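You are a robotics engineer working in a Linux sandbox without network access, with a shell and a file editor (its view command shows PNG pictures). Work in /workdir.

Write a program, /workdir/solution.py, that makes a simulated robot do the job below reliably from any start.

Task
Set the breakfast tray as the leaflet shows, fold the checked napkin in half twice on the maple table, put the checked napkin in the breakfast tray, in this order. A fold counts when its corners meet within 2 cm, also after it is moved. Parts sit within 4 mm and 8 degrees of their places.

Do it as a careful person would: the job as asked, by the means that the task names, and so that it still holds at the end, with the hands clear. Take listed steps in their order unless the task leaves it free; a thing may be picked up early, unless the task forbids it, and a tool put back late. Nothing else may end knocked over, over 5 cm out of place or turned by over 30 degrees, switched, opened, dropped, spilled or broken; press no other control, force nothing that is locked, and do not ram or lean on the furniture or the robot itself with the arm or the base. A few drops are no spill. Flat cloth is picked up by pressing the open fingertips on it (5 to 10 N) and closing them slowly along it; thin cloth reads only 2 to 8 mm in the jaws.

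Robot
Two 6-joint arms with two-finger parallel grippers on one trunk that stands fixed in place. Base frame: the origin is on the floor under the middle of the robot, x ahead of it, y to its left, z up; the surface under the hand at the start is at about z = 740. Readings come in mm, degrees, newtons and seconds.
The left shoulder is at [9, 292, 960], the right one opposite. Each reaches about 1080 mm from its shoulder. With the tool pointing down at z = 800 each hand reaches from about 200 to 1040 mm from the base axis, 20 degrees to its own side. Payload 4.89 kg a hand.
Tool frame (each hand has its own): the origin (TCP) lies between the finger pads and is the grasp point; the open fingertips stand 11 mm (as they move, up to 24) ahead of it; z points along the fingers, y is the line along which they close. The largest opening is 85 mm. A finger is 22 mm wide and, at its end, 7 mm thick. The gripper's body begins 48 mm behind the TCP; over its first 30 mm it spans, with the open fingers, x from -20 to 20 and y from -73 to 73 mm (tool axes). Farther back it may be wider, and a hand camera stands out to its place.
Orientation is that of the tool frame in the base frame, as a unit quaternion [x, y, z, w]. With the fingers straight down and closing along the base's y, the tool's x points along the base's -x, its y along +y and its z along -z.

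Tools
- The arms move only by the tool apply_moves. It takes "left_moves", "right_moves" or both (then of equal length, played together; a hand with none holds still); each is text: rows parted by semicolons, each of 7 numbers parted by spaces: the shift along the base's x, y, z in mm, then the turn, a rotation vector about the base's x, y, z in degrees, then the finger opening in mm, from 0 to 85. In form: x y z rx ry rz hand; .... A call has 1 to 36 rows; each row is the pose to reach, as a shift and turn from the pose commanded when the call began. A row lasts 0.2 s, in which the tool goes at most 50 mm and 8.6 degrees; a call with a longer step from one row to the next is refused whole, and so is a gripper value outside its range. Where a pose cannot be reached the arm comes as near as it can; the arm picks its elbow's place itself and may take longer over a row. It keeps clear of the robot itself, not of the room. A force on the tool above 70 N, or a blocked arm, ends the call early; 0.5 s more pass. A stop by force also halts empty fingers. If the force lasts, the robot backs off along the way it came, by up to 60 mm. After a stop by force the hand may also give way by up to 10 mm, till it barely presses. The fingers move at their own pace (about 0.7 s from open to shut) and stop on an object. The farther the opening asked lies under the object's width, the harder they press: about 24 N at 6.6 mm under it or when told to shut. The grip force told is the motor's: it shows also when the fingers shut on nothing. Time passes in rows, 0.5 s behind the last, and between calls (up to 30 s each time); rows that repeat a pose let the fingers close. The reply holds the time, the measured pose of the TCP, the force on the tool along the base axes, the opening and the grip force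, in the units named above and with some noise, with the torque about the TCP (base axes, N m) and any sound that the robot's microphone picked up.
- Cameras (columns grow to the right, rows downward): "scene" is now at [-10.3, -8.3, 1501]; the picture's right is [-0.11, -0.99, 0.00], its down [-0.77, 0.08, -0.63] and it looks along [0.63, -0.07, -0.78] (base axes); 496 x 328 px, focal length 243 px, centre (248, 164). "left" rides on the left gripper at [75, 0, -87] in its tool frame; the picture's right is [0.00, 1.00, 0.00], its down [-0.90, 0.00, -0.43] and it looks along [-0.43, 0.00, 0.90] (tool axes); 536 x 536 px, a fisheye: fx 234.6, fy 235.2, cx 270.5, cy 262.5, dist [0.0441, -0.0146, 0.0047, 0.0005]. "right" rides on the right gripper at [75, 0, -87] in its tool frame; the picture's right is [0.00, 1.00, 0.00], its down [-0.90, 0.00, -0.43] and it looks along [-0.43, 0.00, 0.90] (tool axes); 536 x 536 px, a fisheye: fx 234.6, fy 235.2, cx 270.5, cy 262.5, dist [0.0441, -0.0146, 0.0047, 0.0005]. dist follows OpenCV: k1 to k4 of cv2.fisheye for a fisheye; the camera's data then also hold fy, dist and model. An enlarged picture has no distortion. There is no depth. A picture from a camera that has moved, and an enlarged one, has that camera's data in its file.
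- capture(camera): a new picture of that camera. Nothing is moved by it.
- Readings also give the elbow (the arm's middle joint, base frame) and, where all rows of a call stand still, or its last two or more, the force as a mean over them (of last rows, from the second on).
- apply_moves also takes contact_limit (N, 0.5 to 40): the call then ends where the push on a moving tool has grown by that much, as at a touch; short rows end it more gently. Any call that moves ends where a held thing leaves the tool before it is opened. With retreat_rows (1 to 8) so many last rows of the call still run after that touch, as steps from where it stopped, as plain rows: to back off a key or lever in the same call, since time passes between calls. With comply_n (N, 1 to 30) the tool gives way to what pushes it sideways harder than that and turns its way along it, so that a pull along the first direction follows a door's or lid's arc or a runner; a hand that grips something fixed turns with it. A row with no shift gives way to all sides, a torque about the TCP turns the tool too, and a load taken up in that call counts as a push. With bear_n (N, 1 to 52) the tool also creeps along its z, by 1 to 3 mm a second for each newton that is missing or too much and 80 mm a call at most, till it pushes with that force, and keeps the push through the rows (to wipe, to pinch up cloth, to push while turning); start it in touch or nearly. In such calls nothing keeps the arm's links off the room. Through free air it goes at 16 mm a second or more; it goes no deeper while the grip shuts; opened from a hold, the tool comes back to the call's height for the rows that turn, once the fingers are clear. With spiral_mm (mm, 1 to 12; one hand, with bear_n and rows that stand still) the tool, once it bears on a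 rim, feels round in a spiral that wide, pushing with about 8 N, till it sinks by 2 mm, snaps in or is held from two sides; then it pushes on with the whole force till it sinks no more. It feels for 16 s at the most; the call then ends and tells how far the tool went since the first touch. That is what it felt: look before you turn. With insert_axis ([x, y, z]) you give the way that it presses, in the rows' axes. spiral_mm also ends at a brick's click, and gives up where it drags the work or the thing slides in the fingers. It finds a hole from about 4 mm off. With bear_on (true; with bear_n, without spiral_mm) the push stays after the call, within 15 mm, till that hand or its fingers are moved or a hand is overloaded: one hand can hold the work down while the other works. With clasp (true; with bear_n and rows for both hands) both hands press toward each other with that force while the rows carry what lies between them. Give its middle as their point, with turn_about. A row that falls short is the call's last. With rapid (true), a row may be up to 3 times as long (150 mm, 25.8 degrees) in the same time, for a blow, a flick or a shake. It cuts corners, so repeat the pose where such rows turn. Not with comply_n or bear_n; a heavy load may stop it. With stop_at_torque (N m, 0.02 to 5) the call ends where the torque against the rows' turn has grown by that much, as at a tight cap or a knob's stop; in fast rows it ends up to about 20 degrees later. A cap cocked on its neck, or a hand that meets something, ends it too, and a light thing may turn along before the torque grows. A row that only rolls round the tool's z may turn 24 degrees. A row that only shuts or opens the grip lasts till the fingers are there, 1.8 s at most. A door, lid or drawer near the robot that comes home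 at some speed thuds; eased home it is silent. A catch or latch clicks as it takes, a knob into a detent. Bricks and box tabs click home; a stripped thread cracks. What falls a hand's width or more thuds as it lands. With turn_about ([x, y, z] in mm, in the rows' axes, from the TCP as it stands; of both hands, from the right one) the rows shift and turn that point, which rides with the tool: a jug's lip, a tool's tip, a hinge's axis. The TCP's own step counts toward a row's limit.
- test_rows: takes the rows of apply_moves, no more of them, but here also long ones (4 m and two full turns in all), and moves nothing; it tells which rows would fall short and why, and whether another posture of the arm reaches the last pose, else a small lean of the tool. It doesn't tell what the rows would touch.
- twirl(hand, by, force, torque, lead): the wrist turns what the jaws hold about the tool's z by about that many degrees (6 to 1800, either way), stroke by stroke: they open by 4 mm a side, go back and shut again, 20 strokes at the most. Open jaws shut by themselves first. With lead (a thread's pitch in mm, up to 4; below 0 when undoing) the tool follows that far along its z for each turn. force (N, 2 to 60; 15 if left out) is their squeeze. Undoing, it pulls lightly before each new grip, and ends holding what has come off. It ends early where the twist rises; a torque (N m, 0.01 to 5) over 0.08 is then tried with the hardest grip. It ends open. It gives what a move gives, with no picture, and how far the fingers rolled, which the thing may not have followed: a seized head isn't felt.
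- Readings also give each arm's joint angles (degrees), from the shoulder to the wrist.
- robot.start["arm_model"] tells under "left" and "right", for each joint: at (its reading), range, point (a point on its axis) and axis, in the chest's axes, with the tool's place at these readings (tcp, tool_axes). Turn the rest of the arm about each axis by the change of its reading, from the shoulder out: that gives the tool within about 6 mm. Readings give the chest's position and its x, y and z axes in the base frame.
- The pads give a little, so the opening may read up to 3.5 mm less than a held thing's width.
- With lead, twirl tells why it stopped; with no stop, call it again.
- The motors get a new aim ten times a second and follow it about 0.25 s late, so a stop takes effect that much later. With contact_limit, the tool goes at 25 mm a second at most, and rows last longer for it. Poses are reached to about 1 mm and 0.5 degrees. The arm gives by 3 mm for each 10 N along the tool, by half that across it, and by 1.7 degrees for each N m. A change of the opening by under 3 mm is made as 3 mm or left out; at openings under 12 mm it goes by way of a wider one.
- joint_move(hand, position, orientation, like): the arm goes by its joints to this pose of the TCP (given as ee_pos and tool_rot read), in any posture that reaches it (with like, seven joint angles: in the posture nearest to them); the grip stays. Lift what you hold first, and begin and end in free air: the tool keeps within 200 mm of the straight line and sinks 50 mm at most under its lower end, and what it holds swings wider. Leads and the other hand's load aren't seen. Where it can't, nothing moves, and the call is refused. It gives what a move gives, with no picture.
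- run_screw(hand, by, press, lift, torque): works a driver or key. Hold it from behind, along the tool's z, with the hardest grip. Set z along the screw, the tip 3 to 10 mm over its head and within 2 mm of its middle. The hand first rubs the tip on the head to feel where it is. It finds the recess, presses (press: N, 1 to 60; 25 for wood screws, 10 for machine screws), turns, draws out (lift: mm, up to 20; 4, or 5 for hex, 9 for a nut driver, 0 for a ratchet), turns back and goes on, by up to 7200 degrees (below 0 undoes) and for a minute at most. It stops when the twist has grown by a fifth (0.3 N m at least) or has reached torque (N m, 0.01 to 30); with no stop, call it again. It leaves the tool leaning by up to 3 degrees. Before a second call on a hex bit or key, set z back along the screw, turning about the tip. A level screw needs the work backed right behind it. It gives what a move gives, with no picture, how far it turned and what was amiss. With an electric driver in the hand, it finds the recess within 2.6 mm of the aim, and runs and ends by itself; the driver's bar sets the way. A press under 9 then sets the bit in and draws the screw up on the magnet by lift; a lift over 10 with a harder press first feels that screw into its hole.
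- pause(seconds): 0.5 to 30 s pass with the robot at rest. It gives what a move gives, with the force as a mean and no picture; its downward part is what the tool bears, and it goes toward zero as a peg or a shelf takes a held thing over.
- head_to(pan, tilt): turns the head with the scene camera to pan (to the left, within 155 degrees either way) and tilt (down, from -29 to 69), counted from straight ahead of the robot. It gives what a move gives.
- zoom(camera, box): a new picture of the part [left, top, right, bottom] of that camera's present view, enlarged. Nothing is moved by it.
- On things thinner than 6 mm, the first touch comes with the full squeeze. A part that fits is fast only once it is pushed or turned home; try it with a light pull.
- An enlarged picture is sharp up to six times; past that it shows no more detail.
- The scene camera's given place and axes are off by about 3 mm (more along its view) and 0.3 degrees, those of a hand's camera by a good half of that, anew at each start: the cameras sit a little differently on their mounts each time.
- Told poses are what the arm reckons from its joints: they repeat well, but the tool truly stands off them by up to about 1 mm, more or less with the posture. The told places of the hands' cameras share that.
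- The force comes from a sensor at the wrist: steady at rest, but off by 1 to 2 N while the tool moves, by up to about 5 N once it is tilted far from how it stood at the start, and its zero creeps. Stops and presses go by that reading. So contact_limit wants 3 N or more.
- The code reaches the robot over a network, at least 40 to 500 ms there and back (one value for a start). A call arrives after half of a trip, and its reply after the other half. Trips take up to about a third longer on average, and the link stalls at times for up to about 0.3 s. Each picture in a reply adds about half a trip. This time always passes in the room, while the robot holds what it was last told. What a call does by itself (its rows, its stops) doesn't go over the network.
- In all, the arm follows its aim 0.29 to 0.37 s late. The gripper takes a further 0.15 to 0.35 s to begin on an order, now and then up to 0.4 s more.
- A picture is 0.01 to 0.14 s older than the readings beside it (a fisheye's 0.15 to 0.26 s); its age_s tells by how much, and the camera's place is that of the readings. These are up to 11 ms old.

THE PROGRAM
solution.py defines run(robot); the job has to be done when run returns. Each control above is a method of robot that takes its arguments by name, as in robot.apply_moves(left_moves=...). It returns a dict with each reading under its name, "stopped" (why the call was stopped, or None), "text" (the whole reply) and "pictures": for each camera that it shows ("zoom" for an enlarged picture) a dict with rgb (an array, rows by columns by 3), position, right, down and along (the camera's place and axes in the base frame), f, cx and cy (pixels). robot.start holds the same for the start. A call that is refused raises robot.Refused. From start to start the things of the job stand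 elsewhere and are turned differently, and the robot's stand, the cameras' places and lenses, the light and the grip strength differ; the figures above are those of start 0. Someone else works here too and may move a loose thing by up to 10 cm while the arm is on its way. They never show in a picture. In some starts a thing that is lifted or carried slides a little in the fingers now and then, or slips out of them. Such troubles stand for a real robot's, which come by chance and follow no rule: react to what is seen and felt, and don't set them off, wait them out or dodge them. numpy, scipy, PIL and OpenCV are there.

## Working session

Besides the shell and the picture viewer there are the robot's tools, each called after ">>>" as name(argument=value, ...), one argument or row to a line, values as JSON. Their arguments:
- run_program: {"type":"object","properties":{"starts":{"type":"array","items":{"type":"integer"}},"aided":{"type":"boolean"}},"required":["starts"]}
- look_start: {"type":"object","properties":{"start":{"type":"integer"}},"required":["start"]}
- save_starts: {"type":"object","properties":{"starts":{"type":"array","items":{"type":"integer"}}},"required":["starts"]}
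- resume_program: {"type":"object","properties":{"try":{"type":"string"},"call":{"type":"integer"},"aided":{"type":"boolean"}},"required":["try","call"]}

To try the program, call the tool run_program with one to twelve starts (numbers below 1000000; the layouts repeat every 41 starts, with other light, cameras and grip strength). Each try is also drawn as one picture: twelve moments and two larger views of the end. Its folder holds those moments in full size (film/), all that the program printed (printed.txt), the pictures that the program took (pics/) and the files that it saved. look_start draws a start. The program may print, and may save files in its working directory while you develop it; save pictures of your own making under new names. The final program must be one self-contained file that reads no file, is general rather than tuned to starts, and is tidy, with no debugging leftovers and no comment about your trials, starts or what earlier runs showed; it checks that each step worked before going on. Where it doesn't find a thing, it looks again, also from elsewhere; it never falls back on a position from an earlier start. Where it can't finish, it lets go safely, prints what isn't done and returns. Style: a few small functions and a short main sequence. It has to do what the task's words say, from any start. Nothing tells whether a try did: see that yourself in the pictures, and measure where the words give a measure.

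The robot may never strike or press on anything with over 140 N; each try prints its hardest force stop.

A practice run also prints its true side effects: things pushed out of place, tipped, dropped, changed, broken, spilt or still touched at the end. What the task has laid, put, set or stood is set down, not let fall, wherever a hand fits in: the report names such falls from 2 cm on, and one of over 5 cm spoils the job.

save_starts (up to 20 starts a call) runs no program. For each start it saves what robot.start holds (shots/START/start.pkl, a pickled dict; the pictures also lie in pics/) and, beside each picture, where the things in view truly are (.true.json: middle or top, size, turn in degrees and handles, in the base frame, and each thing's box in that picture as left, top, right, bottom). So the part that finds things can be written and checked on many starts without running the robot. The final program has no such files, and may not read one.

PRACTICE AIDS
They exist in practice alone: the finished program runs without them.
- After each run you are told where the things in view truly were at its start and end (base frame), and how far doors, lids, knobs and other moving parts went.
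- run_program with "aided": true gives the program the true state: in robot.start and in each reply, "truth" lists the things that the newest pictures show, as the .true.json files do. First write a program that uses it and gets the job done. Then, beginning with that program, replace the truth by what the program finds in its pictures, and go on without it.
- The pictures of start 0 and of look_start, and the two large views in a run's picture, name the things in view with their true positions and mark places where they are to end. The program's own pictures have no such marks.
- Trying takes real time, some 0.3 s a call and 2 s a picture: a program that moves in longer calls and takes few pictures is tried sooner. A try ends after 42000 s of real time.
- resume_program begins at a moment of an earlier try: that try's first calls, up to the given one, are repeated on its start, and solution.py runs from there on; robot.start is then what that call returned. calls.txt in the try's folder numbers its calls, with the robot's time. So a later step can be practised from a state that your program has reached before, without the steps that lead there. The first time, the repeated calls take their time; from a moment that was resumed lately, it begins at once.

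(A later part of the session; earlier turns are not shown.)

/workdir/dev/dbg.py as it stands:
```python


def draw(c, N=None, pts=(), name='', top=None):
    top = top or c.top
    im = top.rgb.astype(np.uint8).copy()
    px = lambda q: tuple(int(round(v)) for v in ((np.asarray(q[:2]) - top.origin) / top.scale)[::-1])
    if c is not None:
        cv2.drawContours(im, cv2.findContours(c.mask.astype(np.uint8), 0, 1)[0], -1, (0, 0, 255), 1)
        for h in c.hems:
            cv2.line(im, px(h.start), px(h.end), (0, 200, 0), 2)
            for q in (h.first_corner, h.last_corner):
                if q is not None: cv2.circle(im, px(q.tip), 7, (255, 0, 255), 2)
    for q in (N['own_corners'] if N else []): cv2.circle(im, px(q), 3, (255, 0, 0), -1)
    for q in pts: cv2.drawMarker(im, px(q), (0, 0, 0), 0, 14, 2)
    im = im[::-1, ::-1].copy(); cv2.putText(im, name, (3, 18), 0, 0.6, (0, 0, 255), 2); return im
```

```bash
cd /workdir; cat src/d_act.py
```

```text
# ---------------------------------------------------------------- handling the napkin

GAPE = 42.0             # opening at the start of a pinch
REACH = GAPE / 2 + 7    # a pinch is centred this far inside the hem, so both fingertips stand on the cloth
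MARGIN = 15.0           # and this far from the corner beside it
SPINE = 7.0             # or this far from a crease, so the fingers take the crease itself
NEAREST = 113.0         # least distance between the two hands
HANG = 300.0            # height from which the napkin hangs free
JUT = 24.0              # how far the folded napkin stands out over the table's edge to be gripped
SCOOP = 50.0            # the fingers come at it there this far turned to their hand's own side
ASIDE = 118.0           # and at least this far from the middle, where the arm has room
SINGLE = 2.8            # one pinched layer reads less than this
PRESS = 4.0             # force with which fingertips smooth or slide the cloth


@dataclass
class Hold:
    """Two pinches on one border, in the order that has the cloth on the left.

    Each is a place and the border's direction there. `taut` is how far apart they may be drawn,
    and `corners` counts those of them that sit at one of the napkin's own corners.
    """
    places: tuple
    directions: tuple
    taut: float
    corners: int

    @property
    def span(self):
        return dist(*self.places)

    @property
    def turn(self):
        """Heading from the border into the cloth."""
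        return float(wrap(bearing(self.places[0] - self.places[1]) - 90, 360))

    @property
    def promise(self):
        skew = max(abs(wrap(bearing(way) - self.turn - 90, 180)) for way in self.directions)
        return self.span + 45 * self.corners - 0.35 * abs(self.turn) - 3 * max(0.0, skew - 10)


def corner_hold(first, last, corners):
    margin = MARGIN if corners == 2 else MARGIN + 7
    places = (first.tip + margin * first.first + REACH * first.second,
              last.tip + margin * last.second + REACH * last.first)
    return Hold(places, (first.first, -last.second), SIDE - 2 * margin, corners)


def hem_holds(hem):
    """Holds on a hem: at its ends, and farther in for where an end is out of reach."""
    ends = [corner.tip + sign * MARGIN * hem.along if corner else None
            for corner, sign in ((hem.first_corner, 1), (hem.last_corner, -1))]
    firsts = [ends[0]] + [hem.start + d * hem.along for d in (24, 50, 80)]
    lasts = [ends[1]] + [hem.end - d * hem.along for d in (24, 50, 80)]
    inward = REACH * perp(hem.along)
    return [Hold((a + inward, b + inward), (hem.along, hem.along), (b - a) @ hem.along, int(i * j == 0))
            for i, a in enumerate(firsts) for j, b in enumerate(lasts) if a is not None and b is not None]


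def holds(cloth, bench):
    """The ways to take the napkin with both hands."""
    found = [hold for hem in cloth.hems for hold in hem_holds(hem)]
    ends = [(corner, 1) for corner in cloth.corners]
    ends += [(corner, 0) for corner in cloth.rough_corners() if cloth.openness > 0.44]
    for a, own_a in ends:
        for b, own_b in ends:
            way = b.tip - a.tip
            if (own_a + own_b and 120 < np.hypot(*way) < SIDE + 12
                    and min(unit(way) @ a.first, -unit(way) @ b.second) > 0.85):
                found.append(corner_hold(a, b, own_a + own_b))
    return [hold for hold in found if min(hold.span, hold.taut) > 104
            and all(bench.free(place, perp(along)) and cloth.covers(place + 20 * perp(along))
                    for place, along in zip(hold.places, hold.directions))]


def tips(cloth, bench):
    """Places to lift the napkin by with one hand: how promising each is, and the way into the cloth from it."""
    options = [(dist(c.tip, cloth.centre) + 110, c.tip, unit(c.first + c.second)) for c in cloth.corners]
    ring = cloth.outline
    for tip, before, after in zip(ring[::3], np.roll(ring, 12, 0)[::3], np.roll(ring, -12, 0)[::3]):
        inward = perp(unit(after - before))
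        if cloth.covers(tip + 45 * inward):
            options.append((dist(tip, cloth.centre) + ((before + after) - 2 * tip) @ inward - 50, tip, inward))
    return [(promise, tip + 30 * inward, inward) for promise, tip, inward in options
            if bench.free(tip + 30 * inward, inward) and dist(tip, ARM_BASE['right']) < 890]


def look_down(rig, xy, half=230):
    """Look at a square of the table with the right hand's camera."""
    rig.travel(left=pose(PARK['left'], HIGH, 0, 0, 0, 85), right=pose(xy + (50, 0), TABLE + 1.9 * half, 0, 0, 0, 85))
    return see_cloth(rig.tiles('right', xy, half), xy, half)


def fingers_at(xy, height, yaw, tilt=0.0):
    """The way point that has the tips of nearly shut fingers at a height above the table."""
    return aim(np.array([*xy, TABLE + height]), TOUCH - TABLE, yaw, tilt)


def abreast(middle, span, height, turn=0.0):
    """Way points for two hands that hold a border, cameras outward. They lean apart where the wrists would meet."""
    tilt = max(0.0, NEAREST + 120 * np.sin(np.radians(turn)) ** 2 - span) / 9
    side = heading(turn + 90) * span / 2
    return {'left': fingers_at(middle + side, height, turn - 90, tilt),
            'right': fingers_at(middle - side, height, turn + 90, tilt)}


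def together(steps):
    return {hand: [step[hand] for step in steps] for hand in steps[0]}


def raised(ways, height, grip=KEEP):
    return {hand: np.r_[way[:2], way[2] + height, way[3:6], grip] for hand, way in ways.items()}


def finger_length(opening):
    """How far the fingertips stand ahead of the TCP."""
    return float(np.interp(opening, (0, 41, 60, 72, 85), (TOUCH - TABLE, 23.5, 20.5, 16.7, 11)))


def stroke(rig, hands, start, end, force):
    """Let a push on the table build up, then move the fingers at an even pace.

    The slight rocking keeps the rows at their normal length.
    """
    def row(hand, opening, rock):
        way = rig.pose(hand)
        return pose(z=way[2] + finger_length(opening) - finger_length(start), yaw=way[3] + 0.6 * rock, grip=opening)

    openings = [start, start, *np.linspace(start, end, int(abs(end - start) / 5) + 1)]
    rig.move(bear_n=force, **{hand: [row(hand, gap, k % 2 == 0) for k, gap in enumerate(openings)] for hand in hands})


def pinch(rig, ways, clearance, force):
    """Press open fingertips on the cloth and close them."""
    rig.move(**together([raised(ways, 45, GAPE), raised(ways, clearance)]))
    rig.move(contact_limit=4, **raised(ways, -13))
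    stroke(rig, ways, GAPE, 0, force)


def unpinch(rig, hands):
    """Undo a pinch: the fingertips press lightly and draw the ridge flat as they open."""
    rig.move(contact_limit=3, **{hand: pose(z=TOUCH - 8) for hand in hands})
    stroke(rig, hands, 0, GAPE, PRESS)
    rig.move(step=30, **{hand: pose(z=TOUCH + 70) for hand in hands})


def let_go(rig, hands):
    rig.move(**{hand: pose(grip=GAPE) for hand in hands})
    rig.move(step=30, **{hand: pose(z=TOUCH + 110) for hand in hands})


def holding(rig):
    return [hand for hand in HANDS if rig.grip[hand] < 1 and rig.width(hand) > 0.8]


def grasp(rig, ways):
    """Pinch till every hand feels cloth."""
    missed = ways
    for force in (7, 10, 10):
        pinch(rig, missed, 9, force)
        missed = {hand: way for hand, way in missed.items() if hand not in holding(rig)}
        if not missed:
            return True
        unpinch(rig, missed)
    return False


def trail_out(rig, lane, hand, side):
    """Trail the napkin along the table from the place that one hand holds; it starts on the given side."""
    other = HANDS[hand == 'left']
    start, end = (lane + (130, y * side) for y in (210, -210))
    rig.insist(**{hand: pose(z=TOUCH + 300), other: [pose(z=HIGH, grip=85), pose(PARK[other], HIGH, 0, 0, 0)]})
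    rig.insist(**{hand: [fingers_at(start, 350, 0), pose(), fingers_at(end, 10, 0)]})
    unpinch(rig, [hand])


def lift_by_tip(rig, lane, options):
    """Trail the napkin out with the right hand, by the best of some places where the fingers get a single layer."""
    if not options:
        raise Trouble('the napkin lies where the fingers cannot get at it')
    for spare in (2, 1, 0):
        _, spot, inward = max(options, key=lambda option: option[0])
        options = [option for option in options if dist(option[1], spot) > 70]
        yaw = easy_yaw('right', spot, bearing(inward) - 90)
        ways = {'right': fingers_at(spot, 0, yaw)}
        rig.travel(**raised(ways, 150, GAPE))
        pinch(rig, ways, 24, 7)
        if holding(rig) and (rig.width('right') < SINGLE or not spare or not options):
            return trail_out(rig, lane, 'right', np.sign(inward @ heading(yaw + 90)))
        let_go(rig, ['right'])
        if not options:
            break


def approach(rig, hold):
    """How both hands can stand over a hold, turned its way or the opposite way, and the way points to it."""
    middle = np.mean(hold.places, 0)
    for turn, order in ((hold.turn, (0, 1)), (wrap(hold.turn + 180, 360), (1, 0))):
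        ways = abreast(middle, hold.span, 0, turn)
        for hand, k in zip(HANDS, order):
            ways[hand][3] += wrap(bearing(hold.directions[k]) - ways[hand][3], 180)
        steps = [abreast(middle, 340, 220), abreast(middle, 290, 190, turn), raised(ways, 110, GAPE), ways]
        if abs(turn) < 105 and rig.reaches(**together(steps)):
            return turn, steps
    return None


def hoist(rig, lane, hold, turn):
    """Lift the napkin till it hangs and draw the hands apart till its border is taut; tells their distance."""
    start, end = np.mean(hold.places, 0), lane + (80, 0)
    span = hold.taut if hold.taut < hold.span + 10 else hold.span
    rig.insist(**together([abreast(start + k * (end - start), hold.span + k * (span - hold.span),
                                   130 + k * (HANG - 130), turn * (1 - k)) for k in np.linspace(0, 1, 5)]))
    if span < hold.taut and len(holding(rig)) == 2:
        if rig.move(step=2.5, contact_limit=4, **abreast(end, hold.taut, HANG)):
            return dist(rig.position('left'), rig.position('right')) - 6
    return hold.taut


def draw_on(rig, lane, stance, depth):
    """Draw the lower half of the hanging napkin onto the table over the front edge, which smooths it."""
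    rig.insist(**together([stance(lane + (-10, 0), HANG), stance(lane + (-10, 0), 185)]))
    rig.insist(step=28, **together([stance(lane + (x, 0), z) for x, z in ((140, 185), (depth, 105))]))


def lay_down(rig, lane, stance):
    """Leave the held border on the napkin, well behind the one that lies in front."""
    rig.insist(step=30, **together([stance(lane + (x, 0), z) for x, z in ((230, 100), (205, 50), (168, 14))]))
    let_go(rig, HANDS)


def trailing_corners(rig, lane, length):
    """The two corners that lie on the table, that far apart, while the opposite border is held; the left one first."""
    tips = []
    for hand, first_side in (('left', heading(-90)), ('right', heading(0))):
        guess = lane + (50, SIGN[hand] * length / 2)
        cloth = see_cloth([rig.zoom(hand, guess, 90)], guess, 90)
        corner = cloth and cloth.outer_corner(guess, first_side)
        if not corner:
            return None
        tips.append(corner.tip)
    return tips if abs(dist(*tips) - length) < 11 else None


def fold_over(rig, lane, stance, length, depth):
    """Lay out the hanging napkin and, if it lies true, bring the held corners down on the lying ones."""
    draw_on(rig, lane, stance, depth)
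    tips = len(holding(rig)) == 2 and trailing_corners(rig, lane, length)
    if not tips:
        lay_down(rig, lane, stance)
        return False
    middle, turn = np.mean(tips, 0), bearing(tips[0] - tips[1]) - 90
    rig.insist(step=20, **together([stance(middle + x * heading(turn), z, turn)
                                    for x, z in ((120, 95), (60, 55), (REACH - 2, 25), (REACH - 2, 10))]))
    return True


def wipe_off(rig, hand, outward):
    """Let go of a corner that is held by its faces and stroke it down."""
    way = rig.pose(hand)
    rig.move(**{hand: pose(grip=16)})
    rig.move(step=12, **{hand: [pose(way[:2] + d * outward, way[2] + z) for d, z in ((24, 2), (38, 20))]})
    rig.move(**{hand: pose(z=way[2] + 100)})


def neat(cloth, length, width, slack):
    """The corners of the napkin if it lies as a rectangle of that size."""
    if cloth is None:
        return None
    corners, stray = cloth.box()
    sides = sorted(dist(corners[k].tip, corners[k + 1].tip) for k in range(2))
    return corners if max(abs(sides[1] - length), abs(sides[0] - width), stray - 3) < slack else None


def slide(rig, spot, yaw, goal, turned):
    """Press two fingertips on the folded napkin and slide it."""
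    ways = {'right': fingers_at(spot, 0, yaw)}
    rig.travel(**raised(ways, 90, 80))
    rig.move(**raised(ways, 4))
    rig.move(contact_limit=3, **raised(ways, -20))
    rig.move(step=12, bear_n=PRESS, right=[pose(spot), pose(spot), pose(goal, yaw=turned)])
    rig.move(step=30, right=pose(z=TOUCH + 60))


def push_to_edge(rig, hand, edge, corners, skew):
    """Slide the folded napkin till the near corner that a hand is to take juts out, with the napkin turned by `skew`.

    Tells where that corner and the one behind it are, and where along x the edge runs.
    """
    side, width, measured = SIGN[hand], None, False
    for _ in range(5):
        inward = max((corner.first for corner in corners), key=lambda way: way[0])
        tips = np.array([corner.tip for corner in corners])
        far, width = tips[np.argmax(tips @ (inward - side * perp(inward)))], width or np.ptp(tips @ inward)
        tip = far - width * inward
        if measured and abs(edge - tip[0] - JUT) < 4 and side * tip[1] > ASIDE - 10:
            return tip, far, edge
        goal, ahead = np.array([edge - JUT, side * ASIDE]), heading(skew)
        slide(rig, tip + 75 * inward + side * 70 * perp(inward), bearing(inward),
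              goal + 75 * ahead + side * 70 * perp(ahead), skew)
        length = np.ptp(tips @ perp(inward))
        cloth = look_down(rig, goal + 70 * ahead + side * length / 2 * perp(ahead), 60 + length / 2)
        corners = neat(cloth, length, width - 3, 14)
        if not corners:
            break
        edge, measured = see_edge(cloth.top, edge), True
    return None


def under(hand, xy, height, lean, opening):
    """The way point of a leaning hand that has its lower fingertip at a place."""
    side = SIGN[hand]
    way = pose(xy, TABLE + height, side * (SCOOP - 90), 0, side * lean, opening)
    way[:3] -= attitude(way).apply([0, -side * opening / 2, finger_length(opening)])
    return way


def take_corner(rig, hand, tip, edge):
    """Grip all layers of a jutting corner by their faces; tells where the fingertips are, if they hold it."""
    ahead, spot = heading(SIGN[hand] * SCOOP), np.array([edge - 11.5, tip[1] + SIGN[hand] * 19])
    for lean in (55, 50, 45, 40):
        steps = [under(hand, spot, 110, 0, 75)] + [under(hand, spot - back * ahead, z, lean, 75)
                                                   for back, z in ((20, 50), (42, 10), (42, -30), (14, -34))]
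        if rig.reaches(**{hand: steps}):
            break
    rig.travel(**{hand: steps[:2]})
    rig.move(step=25, **{hand: steps[2:]})
    for _ in range(3):
        rise = [under(hand, spot - (out, 0), z, lean, opening)
                for out, z, opening in [(0, -30, 72), *np.linspace((0, -18, 56), (3, 2, 33), 4)]]
        if not rig.move(contact_limit=4, **{hand: rise}):
            break
        spot = spot - (4, 0)
    spot = spot - (3, 0)
    rig.move(**{hand: [under(hand, spot, 2, lean, opening) for opening in (22, 11, 0)]})
    if hand in holding(rig):
        return spot
    rig.move(step=25, **{hand: [under(hand, spot - 45 * ahead, 10, lean, 40), under(hand, spot, 110, 0, 40)]})
    return None


def lay_in_tray(rig, tray):
    """Trail the hanging napkin across the tray's floor, away from the block, and wipe the fingers off its corner."""
    centre, length, floor = tray.middle, SIDE / 2 ** 0.5 - 27, FLOOR - TABLE
    outward = bearing(centre - ARM_BASE['right'])
    back = min((heading(tray.yaw + a) for a in (45, 135)), key=lambda v: abs(wrap(bearing(v) + 90 - outward, 180)))
    yaw, end = easy_yaw('right', centre, bearing(back) + 90), centre - 70 * back

    def above(share, height):
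        return fingers_at(end + share * length * back, floor + height, yaw)

    rig.insist(step=30, right=[above(1.1, HANG), above(1.1, length + 15), pose(), pose()])
    rig.insist(step=20, right=[above(1.1, length), above(0.3, 0.25 * length), above(0, 9)])
    wipe_off(rig, 'right', -back)
```

```bash
cd /workdir; cat dev/mk.sh dev/hooks.py dev/clothlog.py dev/e15.py; cat src/dbg.py 2>/dev/null | head -50; ls dev src
```

```text
#!/bin/sh
# usage: mk.sh extra files...
cd /workdir; cat src/[a-e]_*.py dev/dbg.py dev/hooks.py "$@" > solution.py; python -m py_compile solution.py


import pickle, time, builtins
LOG = []; T0 = time.time(); TRUTH = {}
def print(*a, **k):
    with open('log.txt', 'a') as f: builtins.print(*a, **k, file=f)
class Spy:
    def __init__(s, robot): s._r = robot; s.start = robot.start; s.Refused = robot.Refused; s.calls = 0; s.keep(robot.start); s.npics = 0
    def resumed(s):
        s.start = dict(s._r.start); s.start['pictures'] = {c: s.capture(camera=c)['pictures'][c] for c in ('left', 'right', 'scene')}; return s
    def keep(s, r):
        if r.get('pictures') and r.get('truth') is not None: s.latest = r['truth']
        for t in r.get('truth') or []: TRUTH[t['name'] + ('_top' if 'top' in t else '')] = t
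    def __getattr__(s, name):
        def call(**kw):
            r = getattr(s._r, name)(**kw); s.calls += 1; s.keep(r); s.npics += name in ('zoom', 'capture')
            if name == 'apply_moves' and r['stopped'] and 'contact_limit' not in kw: print(f' [STOP call {s.calls}: {str(r["stopped"])[:70]}]', end='')
            if name == 'test_rows' and 'fall short' in r['text']: print(' [short:', r['text'][:110].replace('hand would fall short', '').replace('\n', ' '), ']', end='')
            return r
        return call
def note(rig, tag, **kw):
    N = TRUTH.get('checked napkin')
    LOG.append(dict(tag=tag, call=rig.robot.calls, npics=rig.robot.npics, t=rig.reply['time_s'], N=N, pose={h: rig.pose(h) for h in HANDS}, w={h: rig.width(h) for h in HANDS}, **kw))
    pickle.dump(LOG, open('log.pkl', 'wb')); return N
def snap_tips(rig, hand, tag):
    rig.zoom(hand, rig.position(hand)[:2], 60, rig.position(hand)[2] - 20); note(rig, tag, hand=hand)
_see = see_cloth; VIEWS = []
def see_cloth(pictures, centre, half, **kw):
    c = _see(pictures, centre, half, **kw)
    name = f'v{len(VIEWS):02d}.png'; VIEWS.append(name)
    cv2.imwrite(name, draw(c, TRUTH.get('checked napkin'), name=name[:3], top=c.top if c else Top(pictures, centre, half, **kw))[:, :, ::-1])
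    return c
def gaps(N):
    C = np.array(N['own_corners']); return [round(dist(C[i], C[j])) for i, j in ((0, 1), (1, 2), (2, 3), (3, 0), (0, 2), (1, 3))]
def true_bench():
    tb, b = TRUTH['maple table_top']['top'], TRUTH['breakfast tray']; g = TRUTH.get('grey side tray', dict(centre=[tb[0] + 15, tb[1] + 228], yaw=-90))
    return Bench(np.array([tb[0] - 400, tb[1]]), Tray(np.array(b['centre'][:2]), b['yaw']), Tray(np.array(g['centre'][:2]), g['yaw'], (280, 330)))
def stage(rig, tag, **kw):
    N = note(rig, tag, view=len(VIEWS) - 1, **kw); print(f'\n{tag} v{len(VIEWS) - 1} call {rig.robot.calls} t {rig.reply["time_s"]:.0f} real {time.time() - T0:.0f} open {N["lies_open"]} top {N["top_z"] - 740:.0f}', gaps(N), end=''); return N

def report(rig, tag, xy, half):
    cloth = look_down(rig, xy, half); N = stage(rig, tag)
    if cloth: C, stray = cloth.box(); print(' box', [round(dist(C[k].tip, C[k - 1].tip)) for k in range(2)], f'stray {stray:.0f} z', (np.array(N['own_corners'])[:, 2] - 740).round().astype(int).tolist(), end='')
    return cloth
def spy(name, after, before=None):
    f = globals()[name]
    def g(*a, **k):
        if before: before(*a, **k)
        r = f(*a, **k); after(r, *a, **k); return r
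    globals()[name] = g
def rel(origin): return str((np.array(TRUTH['checked napkin']['own_corners']) - [*origin, 740]).round().astype(int).tolist()).replace(' ', '')
def widths(rig): return [rig.width(h) for h in HANDS]
def truth(rig, tag, xy, z=760, camera='scene'):
    rig.zoom(camera, xy, 120 if camera == 'scene' else 70, z); N = note(rig, tag); C = np.array(N['own_corners'])
    print(f'\n {tag} t {rig.reply["time_s"]:.0f} w', widths(rig), gaps(N), rel(C.mean(0)[:2]), 'at', C.mean(0)[:2].round(), end='')
def _look(r, rig, xy, half=230):
    stage(rig, 'look' if half > 220 else 'check')
    if r: 
        C, stray = r.box(); print(f' a {r.openness:.2f} box', [round(dist(C[k].tip, C[k - 1].tip)) for k in range(2)], f'stray {stray:.0f}', end='')
        if stray < 20: print('', rel(np.mean(TRUTH['checked napkin']['own_corners'], 0)[:2]), end='')
    if rig.reply['time_s'] > LIMIT[0]: raise Enough
LIMIT = [1e9]
spy('look_down', _look)
spy('pinch', lambda r, rig, ways, *a: print(' pinch', [rig.width(h) for h in ways], end=''))
spy('hoist', lambda r, rig, lane, hold, turn: print(f' hold {hold.span:.0f}>{r:.0f}/{hold.taut:.0f} c{hold.corners} turn {hold.turn:.0f}/{turn:.0f} w', widths(rig), end=''))
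spy('trail_out', lambda r, rig, lane, hand, side: print(' trail', hand, end=''))
spy('trailing_corners', lambda r, rig, lane, span: (stage(rig, 'half'), print(' w', widths(rig), 'seen', r and [(c - lane).round().tolist() for c in r], 'true', rel(lane), end='')))
spy('push_to_edge', lambda r, *a: r and print(' tip', r[0].round(), f'edge {r[2] - TRUTH["maple table_top"]["top"][0] + 400:.0f}', rel(r[0]), end=''))
spy('take_corner', lambda r, rig, hand, tip, edge: truth(rig, 'scooped', tip, 745, hand))
spy('fold_and_stow', lambda r, rig, bench, *a, **k: print(' STOWED off', ((np.array(TRUTH['checked napkin']['centre'][:2]) - bench.tray.middle) @ np.array([heading(bench.tray.yaw), heading(bench.tray.yaw + 90)]).T).round(), end=''))
class Enough(Exception): pass
def run(robot):
    rig = Rig(Spy(robot).resumed()); bench = true_bench(); LIMIT[0] = rig.reply['time_s'] + 135
    try: fold_and_stow(rig, bench, Spreader(rig, bench), 1)
    except (Enough, Trouble) as e: print('\nEND', repr(e))
dev:
brief.py
cloth.py
clothlog.py
dbg.py
e1.py
e10.py
e11.py
e12.py
e13.py
e14.py
e15.py
e2.py
e3.py
e4.py
e5.py
e6.py
e7.py
e8.py
e9.py
fake.py
hooks.py
kin.py
lib.py
mk.sh
mont.py
multi.py
reach.py
show.py
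src_run016
src_run019
src_run020
t_col.py
t_col2.py
t_egg.py
t_egg2.py
t_fold1.py
t_free.py
t_gap1.py
t_holds.py
t_holes.py
t_lay.py
t_leaf.py
t_low.py
t_mask.py
t_prof.py
t_scene.py
t_sv.py
t_sv2.py
t_sv3.py
t_v.py
tips.py
util.py
views.py

src:
a_base.py
b_tray.py
c_see.py
d_act.py
e_napkin.py
```

```bash
cd /workdir; cat dev/e6.py; cat dev/t_egg.py; cat dev/t_egg2.py; cat dev/t_sv3.py; cat dev/util.py
```

```text
from dataclasses import replace
PARTS = {}
def truth_list(rig): return rig.robot.latest
def keep_parts(rig, tag):
    """match truth to known parts; report those that moved"""
    for t in rig.robot.latest:
        if 'centre' not in t: continue
        c = np.array(t['centre']); same = [k for k in PARTS if k[0] == t['name']]
        n = 2 if t['name'] in ('egg cup', 'boiled egg') else 1
        k = min(same, key=lambda k: dist(PARTS[k]['centre'], c)) if same else None
        if k is None or (len(same) < n and dist(PARTS[k]['centre'], c) > 40): k = (t['name'], len(same))
        elif dist(PARTS[k]['centre'], c) > 4 and t['name'] != HELD[0]: print(f'\n   MOVED {k} {PARTS[k]["centre"]} -> {t["centre"]} tilt {t.get("tilt")} at {tag} t={rig.reply["time_s"]}', end='')
        PARTS[k] = t
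HELD = [None]
def snap(rig, camera, xy, half, z, tag, **kw):
    p = rig.zoom(camera, xy, half, z); note(rig, tag, truth=rig.robot.latest, offset=rig.offset['right'].copy(), **kw); keep_parts(rig, tag); return p
def near_truth(rig, name, xy):
    c = [t for t in rig.robot.latest if t['name'] == name and 'centre' in t]
    return min(c, key=lambda t: dist(t['centre'][:2], xy[:2])) if c else None
def look(rig, point, yaw, tilt, tag, grip=KEEP, move=True, **kw):
    if move: rig.travel(right=aim(point, LOOK, yaw, tilt, grip))
    rig.robot.pause(seconds=0.5)
    return snap(rig, 'right', point, 60, point[2], tag, point=np.array(point), **kw)
def true_tray():
    t = PARTS[('breakfast tray', 0)]; return Tray(np.array(t['centre'][:2]), t['yaw'])
def rows_for(rig, h, ways):
    return '; '.join(' '.join(f'{v:.1f}' for v in (*(p[:3] - rig.position(h)), *(attitude(p) * rig.rotation(h).inv()).as_rotvec(degrees=True), 40)) for p in ways)
def transfer(rig, kind, name, start, k, stock):
    tray = true_tray(); snap(rig, 'scene', stock, 125, 790, 'stock')
    foot = np.array([*start[:2], FLOOR]); base = ARM_BASE['right']
    for attempt in range(3):
        yaw = bearing(foot[:2] - base); tilt = float(np.clip((max(dist(foot[:2], base), dist(tray.hole(k), base) + 10) - 875) / 4.6, 0, 33))
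        p = look(rig, foot + (0, 0, kind.waist), yaw, tilt, 'part', kind.width + 24, kind=kind.name)
        t = near_truth(rig, name, foot)
        if t and dist(t['centre'][:2], foot[:2]) < 20: break
        if t: foot[:2] = t['centre'][:2]
    xy, s = see_part([p], kind, foot, 25); err = xy - t['centre'][:2]
    print(f'\n{kind.name[:6]:6} t={rig.reply["time_s"]:.0f} tilt {tilt:.0f} see {err.round(1)} {s:.2f}', end='')
    foot[:2] = xy if np.linalg.norm(err) < 4 else t['centre'][:2]
    waist = foot + (0, 0, kind.waist)
    rig.move(step=45, right=aim(waist, kind.ahead + 42, yaw, tilt))
    st = rig.move(contact_limit=6, right=aim(waist, kind.ahead, yaw, tilt))
    if st: print(' APPROACH', st, end='')
    rig.move(right=pose(grip=kind.width - 7)); print(' w', rig.width('right'), rig.reply['right_grip_force'], end='')
    HELD[0] = name; snap(rig, 'right', waist, 60, waist[2], 'gripped', kind=kind.name)
    out = bearing(tray.hole(k) - base); row = out + wrap(tray.yaw - out, 180); yaw2 = float(np.clip(out, row - 45, row + 45))
    rim = BLOCK if kind is not EGG else FLOOR + CUP.height
    point = np.array([*tray.hole(k), rim])
    hover = aim(point, LOOK, yaw2, tilt); via = hover.copy(); via[:2] -= 120 * heading(out)
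    st = rig.move(step=45, right=[aim(waist + (0, 0, 25), kind.ahead, yaw, tilt), aim(waist, 120, yaw, tilt), via, hover])
    if st: print(' CARRY', st, end='')
    p = look(rig, point, yaw2, tilt, 'hole', move=False, k=k, kind=kind.name)
    tcp = rig.position('right'); snap(rig, 'right', tcp, 45, tcp[2] - 10, 'held', kind=kind.name)
    t = near_truth(rig, name, tcp); expect = tcp + rig.rotation('right').apply([0, 0, kind.ahead]) + (0, 0, kind.height / 2 - kind.waist)
    print(' held', t and (np.array(t['centre']) - expect).round(), t and t['tilt'], rig.width('right'), end='')
    if rig.width('right') < kind.width - 6: print(' LOST', end=''); rig.zoom('scene', (700, -150), 450); note(rig, 'lost', truth=rig.robot.latest); print([(t['name'], t['centre'], t.get('tilt')) for t in rig.robot.latest if t['name'] == name]); return
    if kind is EGG:
        xy, s = see_part([p], CUP, np.array([*point[:2], FLOOR]), 14); t = near_truth(rig, 'egg cup', point); ref = np.array(t['centre'][:2])
    else:
        xy, s = see_hole([p], k, point[:2]); ref = true_tray().hole(k)
    print(f' | hole {(xy - ref).round(1)} {s:.2f}', end='')
    if dist(xy, ref) > 4.5: xy = ref
    seat = np.array([*xy, FLOOR + kind.waist + (EGG_SEAT if kind is EGG else 0)])
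    at = lambda dz: aim(seat + (0, 0, dz), kind.ahead, yaw2, tilt)
    st = rig.move(step=45, right=[at(60), at(28)])
    if st: print(' DOWN', st, end='')
    st = rig.move(contact_limit=4, right=at(-8)); high = rig.position('right')[2] - at(0)[2]
    print(f' high {high:.1f} {bool(st)}', np.round(rig.reply['right_ft_force']), end='')
    if high > 5 and kind is not EGG:
        rig.move(right=[pose(), pose()], bear_n=8, spiral_mm=5, insert_axis=[0, 0, -1]); print(' SPIRAL', rig.reply['stopped'], (rig.position('right') - at(0)[:3]).round(1), end='')
    snap(rig, 'right', seat, 60, seat[2], 'seated', kind=kind.name); t = near_truth(rig, name, seat); print(' seated', t['centre'][2], t['tilt'], end='')
    rig.move(right=pose(grip=kind.width + 10)); rig.move(step=40, right=aim(seat, LOOK, yaw2, tilt))
    look(rig, seat, yaw2, tilt, 'result', move=False, kind=kind.name, k=k); HELD[0] = None
    t = near_truth(rig, name, seat); print(' | result', (np.array(t['centre']) - [*xy, 0]).round(1), t['tilt'], end='')
    rig.travel(right=via)
def run(robot):
    global EGG
    rig = Rig(Spy(robot)); seed = int(abs(rig.position('left')[0] * 10)); keep_parts(rig, 'start')
    EGG = replace(EGG, ahead=(19, 17, 14)[seed % 3]); print('egg ahead', EGG.ahead, end='')
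    rig.travel(**{h: pose(PARK[h], HIGH, 0, 0, 0, 85) for h in HANDS})
    robot.head_to(pan=-10, tilt=50); rig.capture('scene'); note(rig, 'scene', truth=rig.robot.latest); keep_parts(rig, 'parked')
    for x in (530, 930):
        for y in (-580, -180, 220): snap(rig, 'scene', (x, y), 215, TABLE, 'survey')
    tray, base = true_tray(), ARM_BASE['right']
    k = min(range(4), key=lambda k: dist(tray.hole(k), base)); salt = np.array([*PARTS[('small salt shaker', 0)]['centre'][:2], FLOOR])
    for what, point in (('hole', np.array([*tray.hole(k), BLOCK])), ('salt', salt + (0, 0, 44))):
        if dist(point[:2], base) > 880: continue
        out = bearing(point[:2] - base); seen, turns = [], []; rig.offset['right'][:] = 0
        for turn in (-60, 60):
            p = look(rig, point, out + turn, 0, 'calib', k=k, what=what); turns.append(rig.rotation('right').as_matrix()[:2, :2])
            seen.append(see_hole([p], k, point[:2])[0] if what == 'hole' else see_part([p], SALT, salt, 20)[0])
        b = np.linalg.solve(turns[0] - turns[1], seen[1] - seen[0]); print(' offset', what, b.round(1), end='')
    if np.linalg.norm(b) < 7: rig.offset['right'][:2] = b
    rig.travel(right=pose(np.minimum(tray.at(0, ROW), (780, 0)), 980, 0, 0, 0)); rig.robot.pause(seconds=0.5); snap(rig, 'right', tray.at(0, ROW), 140, BLOCK, 'row')
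    order = lambda name: sorted((t['centre'] for k, t in PARTS.items() if k[0] == name), key=lambda c: dist(c[:2], base))
    stock = np.mean(order('egg cup'), 0)[:2]
    first = 1 if abs(wrap(tray.yaw - bearing(tray.hole(0) - base), 360)) < 90 else 0
    for kind, name, ks in ((CUP, 'egg cup', (first, 1 - first)), (EGG, 'boiled egg', (first, 1 - first)), (SALT, 'small salt shaker', (2,)), (PEPPER, 'small pepper shaker', (3,))):
        for start, k in zip(order(name), ks):
            try: transfer(rig, kind, name, start, k, stock)
            except Exception as e:
                import traceback; print(' ERROR', traceback.format_exc()[-300:]); rig.move(right=pose(grip=70)); rig.move(right=pose(z=930))
    rig.travel(right=pose(np.minimum(tray.centre, (780, 0)), 1000, 0, 0, 0, 85)); rig.robot.pause(seconds=0.5); snap(rig, 'right', tray.centre, 200, BLOCK, 'done')
    rig.travel(right=pose(PARK['right'], HIGH, 0, 0, 0)); snap(rig, 'scene', tray.centre, 230, BLOCK, 'done_scene')
    lane = the_lane(); print('\nt', rig.reply['time_s'], 'real', round(time.time() - T0))
    for turn in (90, -90):
        steps = [abreast(lane + (118, -118 * np.sign(turn)), s, z, turn) for s, z in ((400, 950), (117, 900), (117, 765))]
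        r = robot.test_rows(**{h + '_moves': rows_for(rig, h, [s[h] for s in steps]) for h in HANDS}); print(turn, r['text'][:330] if seed % 4 == 0 or 'short' in r['text'] else r['text'][:60], [k for k in r if k not in rig.reply] if seed % 4 == 0 else '')
    v = seed % 6; hands = HANDS if seed % 2 else ('right',)
    spot = abreast(lane + (60, 0), 200, 900); rig.travel(**{h: [spot[h], pose(z=TOUCH + 20, grip=GAPE)] for h in hands})
    for v in range(6):
        rig.move(**{h: pose(z=TOUCH + 6, grip=GAPE) for h in hands}); rig.move(contact_limit=4, **{h: pose(z=TOUCH - 12) for h in hands}); t0 = rig.reply['time_s']; ways = {}
        for h in hands:
            p = rig.pose(h); G = [GAPE] * 2 + list(np.linspace(GAPE, 0, 9)); ways[h] = []
            for i, g in enumerate(G if v < 5 else [0]):
                d = np.zeros(7); w = i % 2 == 0
                if v == 0: d[3] = 0.6 * w
                if v == 1: d[0] = 0.6 * w
                if v == 2: d[2] = -0.2 * (i + 1)
                if v == 3: d[2] = 1.1 * w
                if v == 4: d[3] = 1.5 * w
                q = p + d; q[6] = g; ways[h].append(q)
        rig.move(bear_n=7, **ways); print(len(hands), 'v', v, round(rig.reply['time_s'] - t0, 1), rig.width('right'), rig.reply['right_ft_force'][2], end=' | ')
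        rig.move(**{h: pose(z=TOUCH + 15) for h in hands})
    rig.travel(**{h: pose(z=900) for h in hands})
import sys; sys.path.insert(0,'dev')
from util import *
from scipy.optimize import least_squares
exec(open('src/a_base.py').read()); exec(open('src/b_tray.py').read())
SH=np.array([20.5,25,31.])
def egg_outline(eye, centre, axis, sh=None):
    a,c0,c1=SH if sh is None else sh
    view = unit(centre - eye); side = unit(np.cross(view, (0, 0, 1))); turn = np.linspace(0, 2 * np.pi, 72, endpoint=False)[:, None]
    normal = np.cos(turn) * side + np.sin(turn) * np.cross(side, view) - view * 23 / dist(centre, eye)
    rise = normal @ axis; length = np.where(rise > 0, c1, c0)
    point = a ** 2 * normal + ((length ** 2 - a ** 2) * rise)[:, None] * axis
    return centre + point / np.sqrt((point * normal).sum(1))[:, None], normal
def edges(p):
    level = np.log(blur(p['rgb'], 1.0) + 8); grey = level.mean(2, keepdims=True)
    return 0.35 * grey + 2 * (level - grey)
def fit(pictures, centre, rim, verbose=False):
    F=[edges(p) for p in pictures]; q=np.r_[centre,0,0.]
    axis=lambda q: unit([*np.tan(np.radians(q[3:5])),1])
    for reach in (7,5,3,2):
        steps=np.arange(-reach-.5,reach+.6,0.25); found=[]
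        for p,f in zip(pictures,F):
            pts,n=egg_outline(p['position'],q[:3],axis(q)); uv=project(p,pts[:,None]+steps[:,None]*n[:,None])-.5
            prof=cv2.remap(f,*np.moveaxis(uv,-1,0).astype(np.float32),cv2.INTER_LINEAR)
            g=np.linalg.norm(prof[:,4:]-prof[:,:-4],axis=2); k=g.argmax(1); ok=(pts[:,2]>rim+2)&(g.max(1)>0.05)
            found.append((ok,(pts+steps[k+2][:,None]*n),n))
        def res(q):
            r=[((egg_outline(p['position'],q[:3],axis(q))[0]-e)*n).sum(1)[ok] for p,(ok,e,n) in zip(pictures,found)]
            return np.r_[np.concatenate(r),(q[:3]-centre)*[.05,.05,.1],q[3:]*.01]
        s=least_squares(res,q,loss='cauchy',f_scale=0.5); q=s.x
    return q,s.fun[:-5],found
if __name__=='__main__':
  ims=[]; R=[]
  for d in runs('009'):
    L=logged(d)
    for i,l in enumerate(L):
        if l['tag']=='part' and l['kind']=='egg':
            t=min([t for t in l['truth'] if t['name']=='boiled egg'],key=lambda t:dist(t['centre'][:2],l['point'][:2]))
            P=[calibrated(l),calibrated(L[i-1])]; q,r,fd=fit(P[:1],np.array(t['centre'])-[0,0,3],762); q2,r2,_=fit(P[1:],np.array(t['centre'])-[0,0,3],762)
            print(l['start'],'ring',round(l['pose']['right'][4]),q[3:].round(1),np.median(abs(r)).round(2),'scene',q2[3:].round(1),np.median(abs(r2)).round(2),end=' | ')
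            ok,e,n=fd[0]; rr=np.full(72,np.nan); rr[ok]=r; R.append(rr)
        if l['tag']=='result' and l['kind']=='egg':
            t=min([t for t in l['truth'] if t['name']=='boiled egg'],key=lambda t:dist(t['centre'][:2],l['point'][:2]))
            P=[calibrated(l)]; q,r,fd=fit(P,np.r_[l['point'][:2],794],789)
            print('cup',(q[:3]-t['centre']).round(1),q[3:].round(1),np.hypot(*q[3:]).round(1),'true',t['tilt'],np.median(abs(r)).round(2))
            if len(ims)<12:
                im=P[0]['rgb'].copy(); pts,n=egg_outline(P[0]['position'],q[:3],unit([*np.tan(np.radians(q[3:5])),1]))
                for u in project(P[0],fd[0][1][fd[0][0]]): cv2.circle(im,tuple(int(v) for v in u),2,(0,255,0),-1)
                for u in project(P[0],pts): cv2.circle(im,tuple(int(v) for v in u),1,(255,0,0),-1)
                ims.append(label(im[130:450,110:430].copy(),f"{l['start']} {t['tilt']}"))
  print(np.nanmedian(R,0)[::2].round(1)); save(ims,6)
import sys; sys.path.insert(0,'dev')
from t_egg import *
D=[]; H=[]
for d in runs('009'):
    L=logged(d); tray=[t for t in L[0]['truth'] if t['name']=='breakfast tray' and 'centre' in t][0]
    for i,l in enumerate(L):
        if l['tag']=='part' and l['kind']=='egg':
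            t=min([t for t in l['truth'] if t['name']=='boiled egg'],key=lambda t:dist(t['centre'][:2],l['point'][:2]))
            p=calibrated(l); q,r,fd=fit([p],np.array(t['centre'])-[0,0,3],762); D.append((p,t,fd[0]))
        if l['tag']=='row':
            p=calibrated(l); T=Tray(np.array(tray['centre'][:2]),tray['yaw']); P=[see_hole([p],k,T.hole(k)) for k in range(4)]
            if min(s for _,s in P)>0.25:
                P=np.array([x for x,_ in P]); u=unit(P[3]-P[0]); H.append(np.r_[(P-T.centre)@u,(P-T.centre)@perp(u),wrap(bearing(u)-T.yaw,360)])
print('holes',np.median(H,0).round(2),np.std(H,0).round(2),len(H)); print(np.median(np.diff(np.array(H)[:,:4]),0))
def res(x):
    out=[]
    for k,(p,t,(ok,e,n)) in enumerate(D):
        d=heading(t['yaw']+x[3]); ax=unit([*(np.tan(np.radians(3.3))*d),1]); c=np.r_[t['centre'][:2],772.]-ax*x[2]+np.r_[x[4+2*k:6+2*k],0]
        out.append(((egg_outline(p['position'],c,ax,(x[0],56-x[1],x[1]))[0]-e)*n).sum(1)[ok])
    return np.r_[np.concatenate(out),x[4:]*0.6]
s=least_squares(res,np.r_[20.5,31,3,180,np.zeros(2*len(D))],loss='cauchy',f_scale=0.4); print(s.x[:4].round(2),np.median(abs(s.fun)),s.x[4:].reshape(-1,2).mean(0))
import t_egg; t_egg.SH=np.array([s.x[0],56-s.x[1],s.x[1]])
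for p,t,_ in D:
    q,r,_=fit([p],np.array(t['centre'])-[0,0,3],762); print(q[3:].round(1),(q[:3]-t['centre']).round(1),end=' ')
import sys,time; sys.path.insert(0,'dev')
from util import *
for f in ('a_base','b_tray','c_see'): exec(open(f'src/{f}.py').read())
np.set_printoptions(suppress=True,linewidth=200,precision=0)
for d in runs('009')[:12]:
    SC=[]; L=logged(d); P=[load(l['file']) for l in L if l['tag']=='survey']; T=L[0]['truth']; get=lambda n,key='centre':[t for t in T if t['name']==n and key in t]
    t0=time.process_time(); b=get('breakfast tray')[0]; t=Tray(np.array(b['centre'][:2]),b['yaw']); top=Top(P,MIDDLE,700,750,3.0)
    a=see_tray(top); k=see_tray(top,t); sd=see_side_tray(top); g=get('grey side tray'); fr=see_front(Top(P,MIDDLE,700,740,3.0)); c=see_cloth(P,MIDDLE,700,scale=2.0)
    l=[l for l in L if l['tag']=='done_scene'][0]; e=see_tray(Top([load(l['file'])],t.centre,300,750,3.0),t)
    err=lambda a,t=t:(a.centre-t.centre,round(float(wrap(a.yaw-t.yaw,360)),1)) if a else None
    print(L[0]['start'],*err(a),'| rough',*err(k),'| filled',err(e),'| side',sd and g and (sd.centre-g[0]['centre'][:2],round(float(wrap(sd.yaw-g[0]['yaw'],180)))),'front',fr-get('maple table','top')[0]['top'][:2]+(400,0),'cloth',c and c.centre-get('checked napkin')[0]['centre'][:2],SC,round(time.process_time()-t0,1))
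import json,glob,cv2,numpy as np,pickle,re,sys,os
sys.path.insert(0,os.path.dirname(__file__))
from mont import mont
def load(f):
    p={k:(np.array(v) if isinstance(v,list) else v) for k,v in json.load(open(f[:-4]+'.json')).items()}
    p['rgb']=cv2.imread(f)[:,:,::-1].copy(); return p
def runs(no): return sorted(glob.glob(f'runs/{no}_*'),key=lambda d:int(re.findall(r'\d+',d)[-1]))
def pics(d): return [f for f in sorted(glob.glob(d+'/pics/*.png')) if '/000_' not in f]
def label(im,t): cv2.putText(im,str(t),(3,14),0,0.5,(255,255,0),1); return im
def save(ims,cols,name='a'): cv2.imwrite(f'view/{name}.png',mont(ims,cols)[:,:,::-1])
def logged(d):
    """log entries of a run with the picture that was taken last before each"""
    LL=pickle.load(open(d+'/log.pkl','rb')); P=pics(d); shift=len(P)-max(x['npics'] for x in LL)
    for l in LL: l['file']=P[l['npics']+shift-1] if l['npics'] else None; l['start']=int(d.split('start')[1])
    return LL
def calibrated(l):
    from scipy.spatial.transform import Rotation
    p=load(l['file'])
    if p['position'][2]<1400 and 'offset' in l:
        q=l['pose']['right']; p['position']=p['position']+Rotation.from_euler('ZXY',[q[3],q[5],180-q[4]],degrees=True).apply(l['offset'])
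    return p
```

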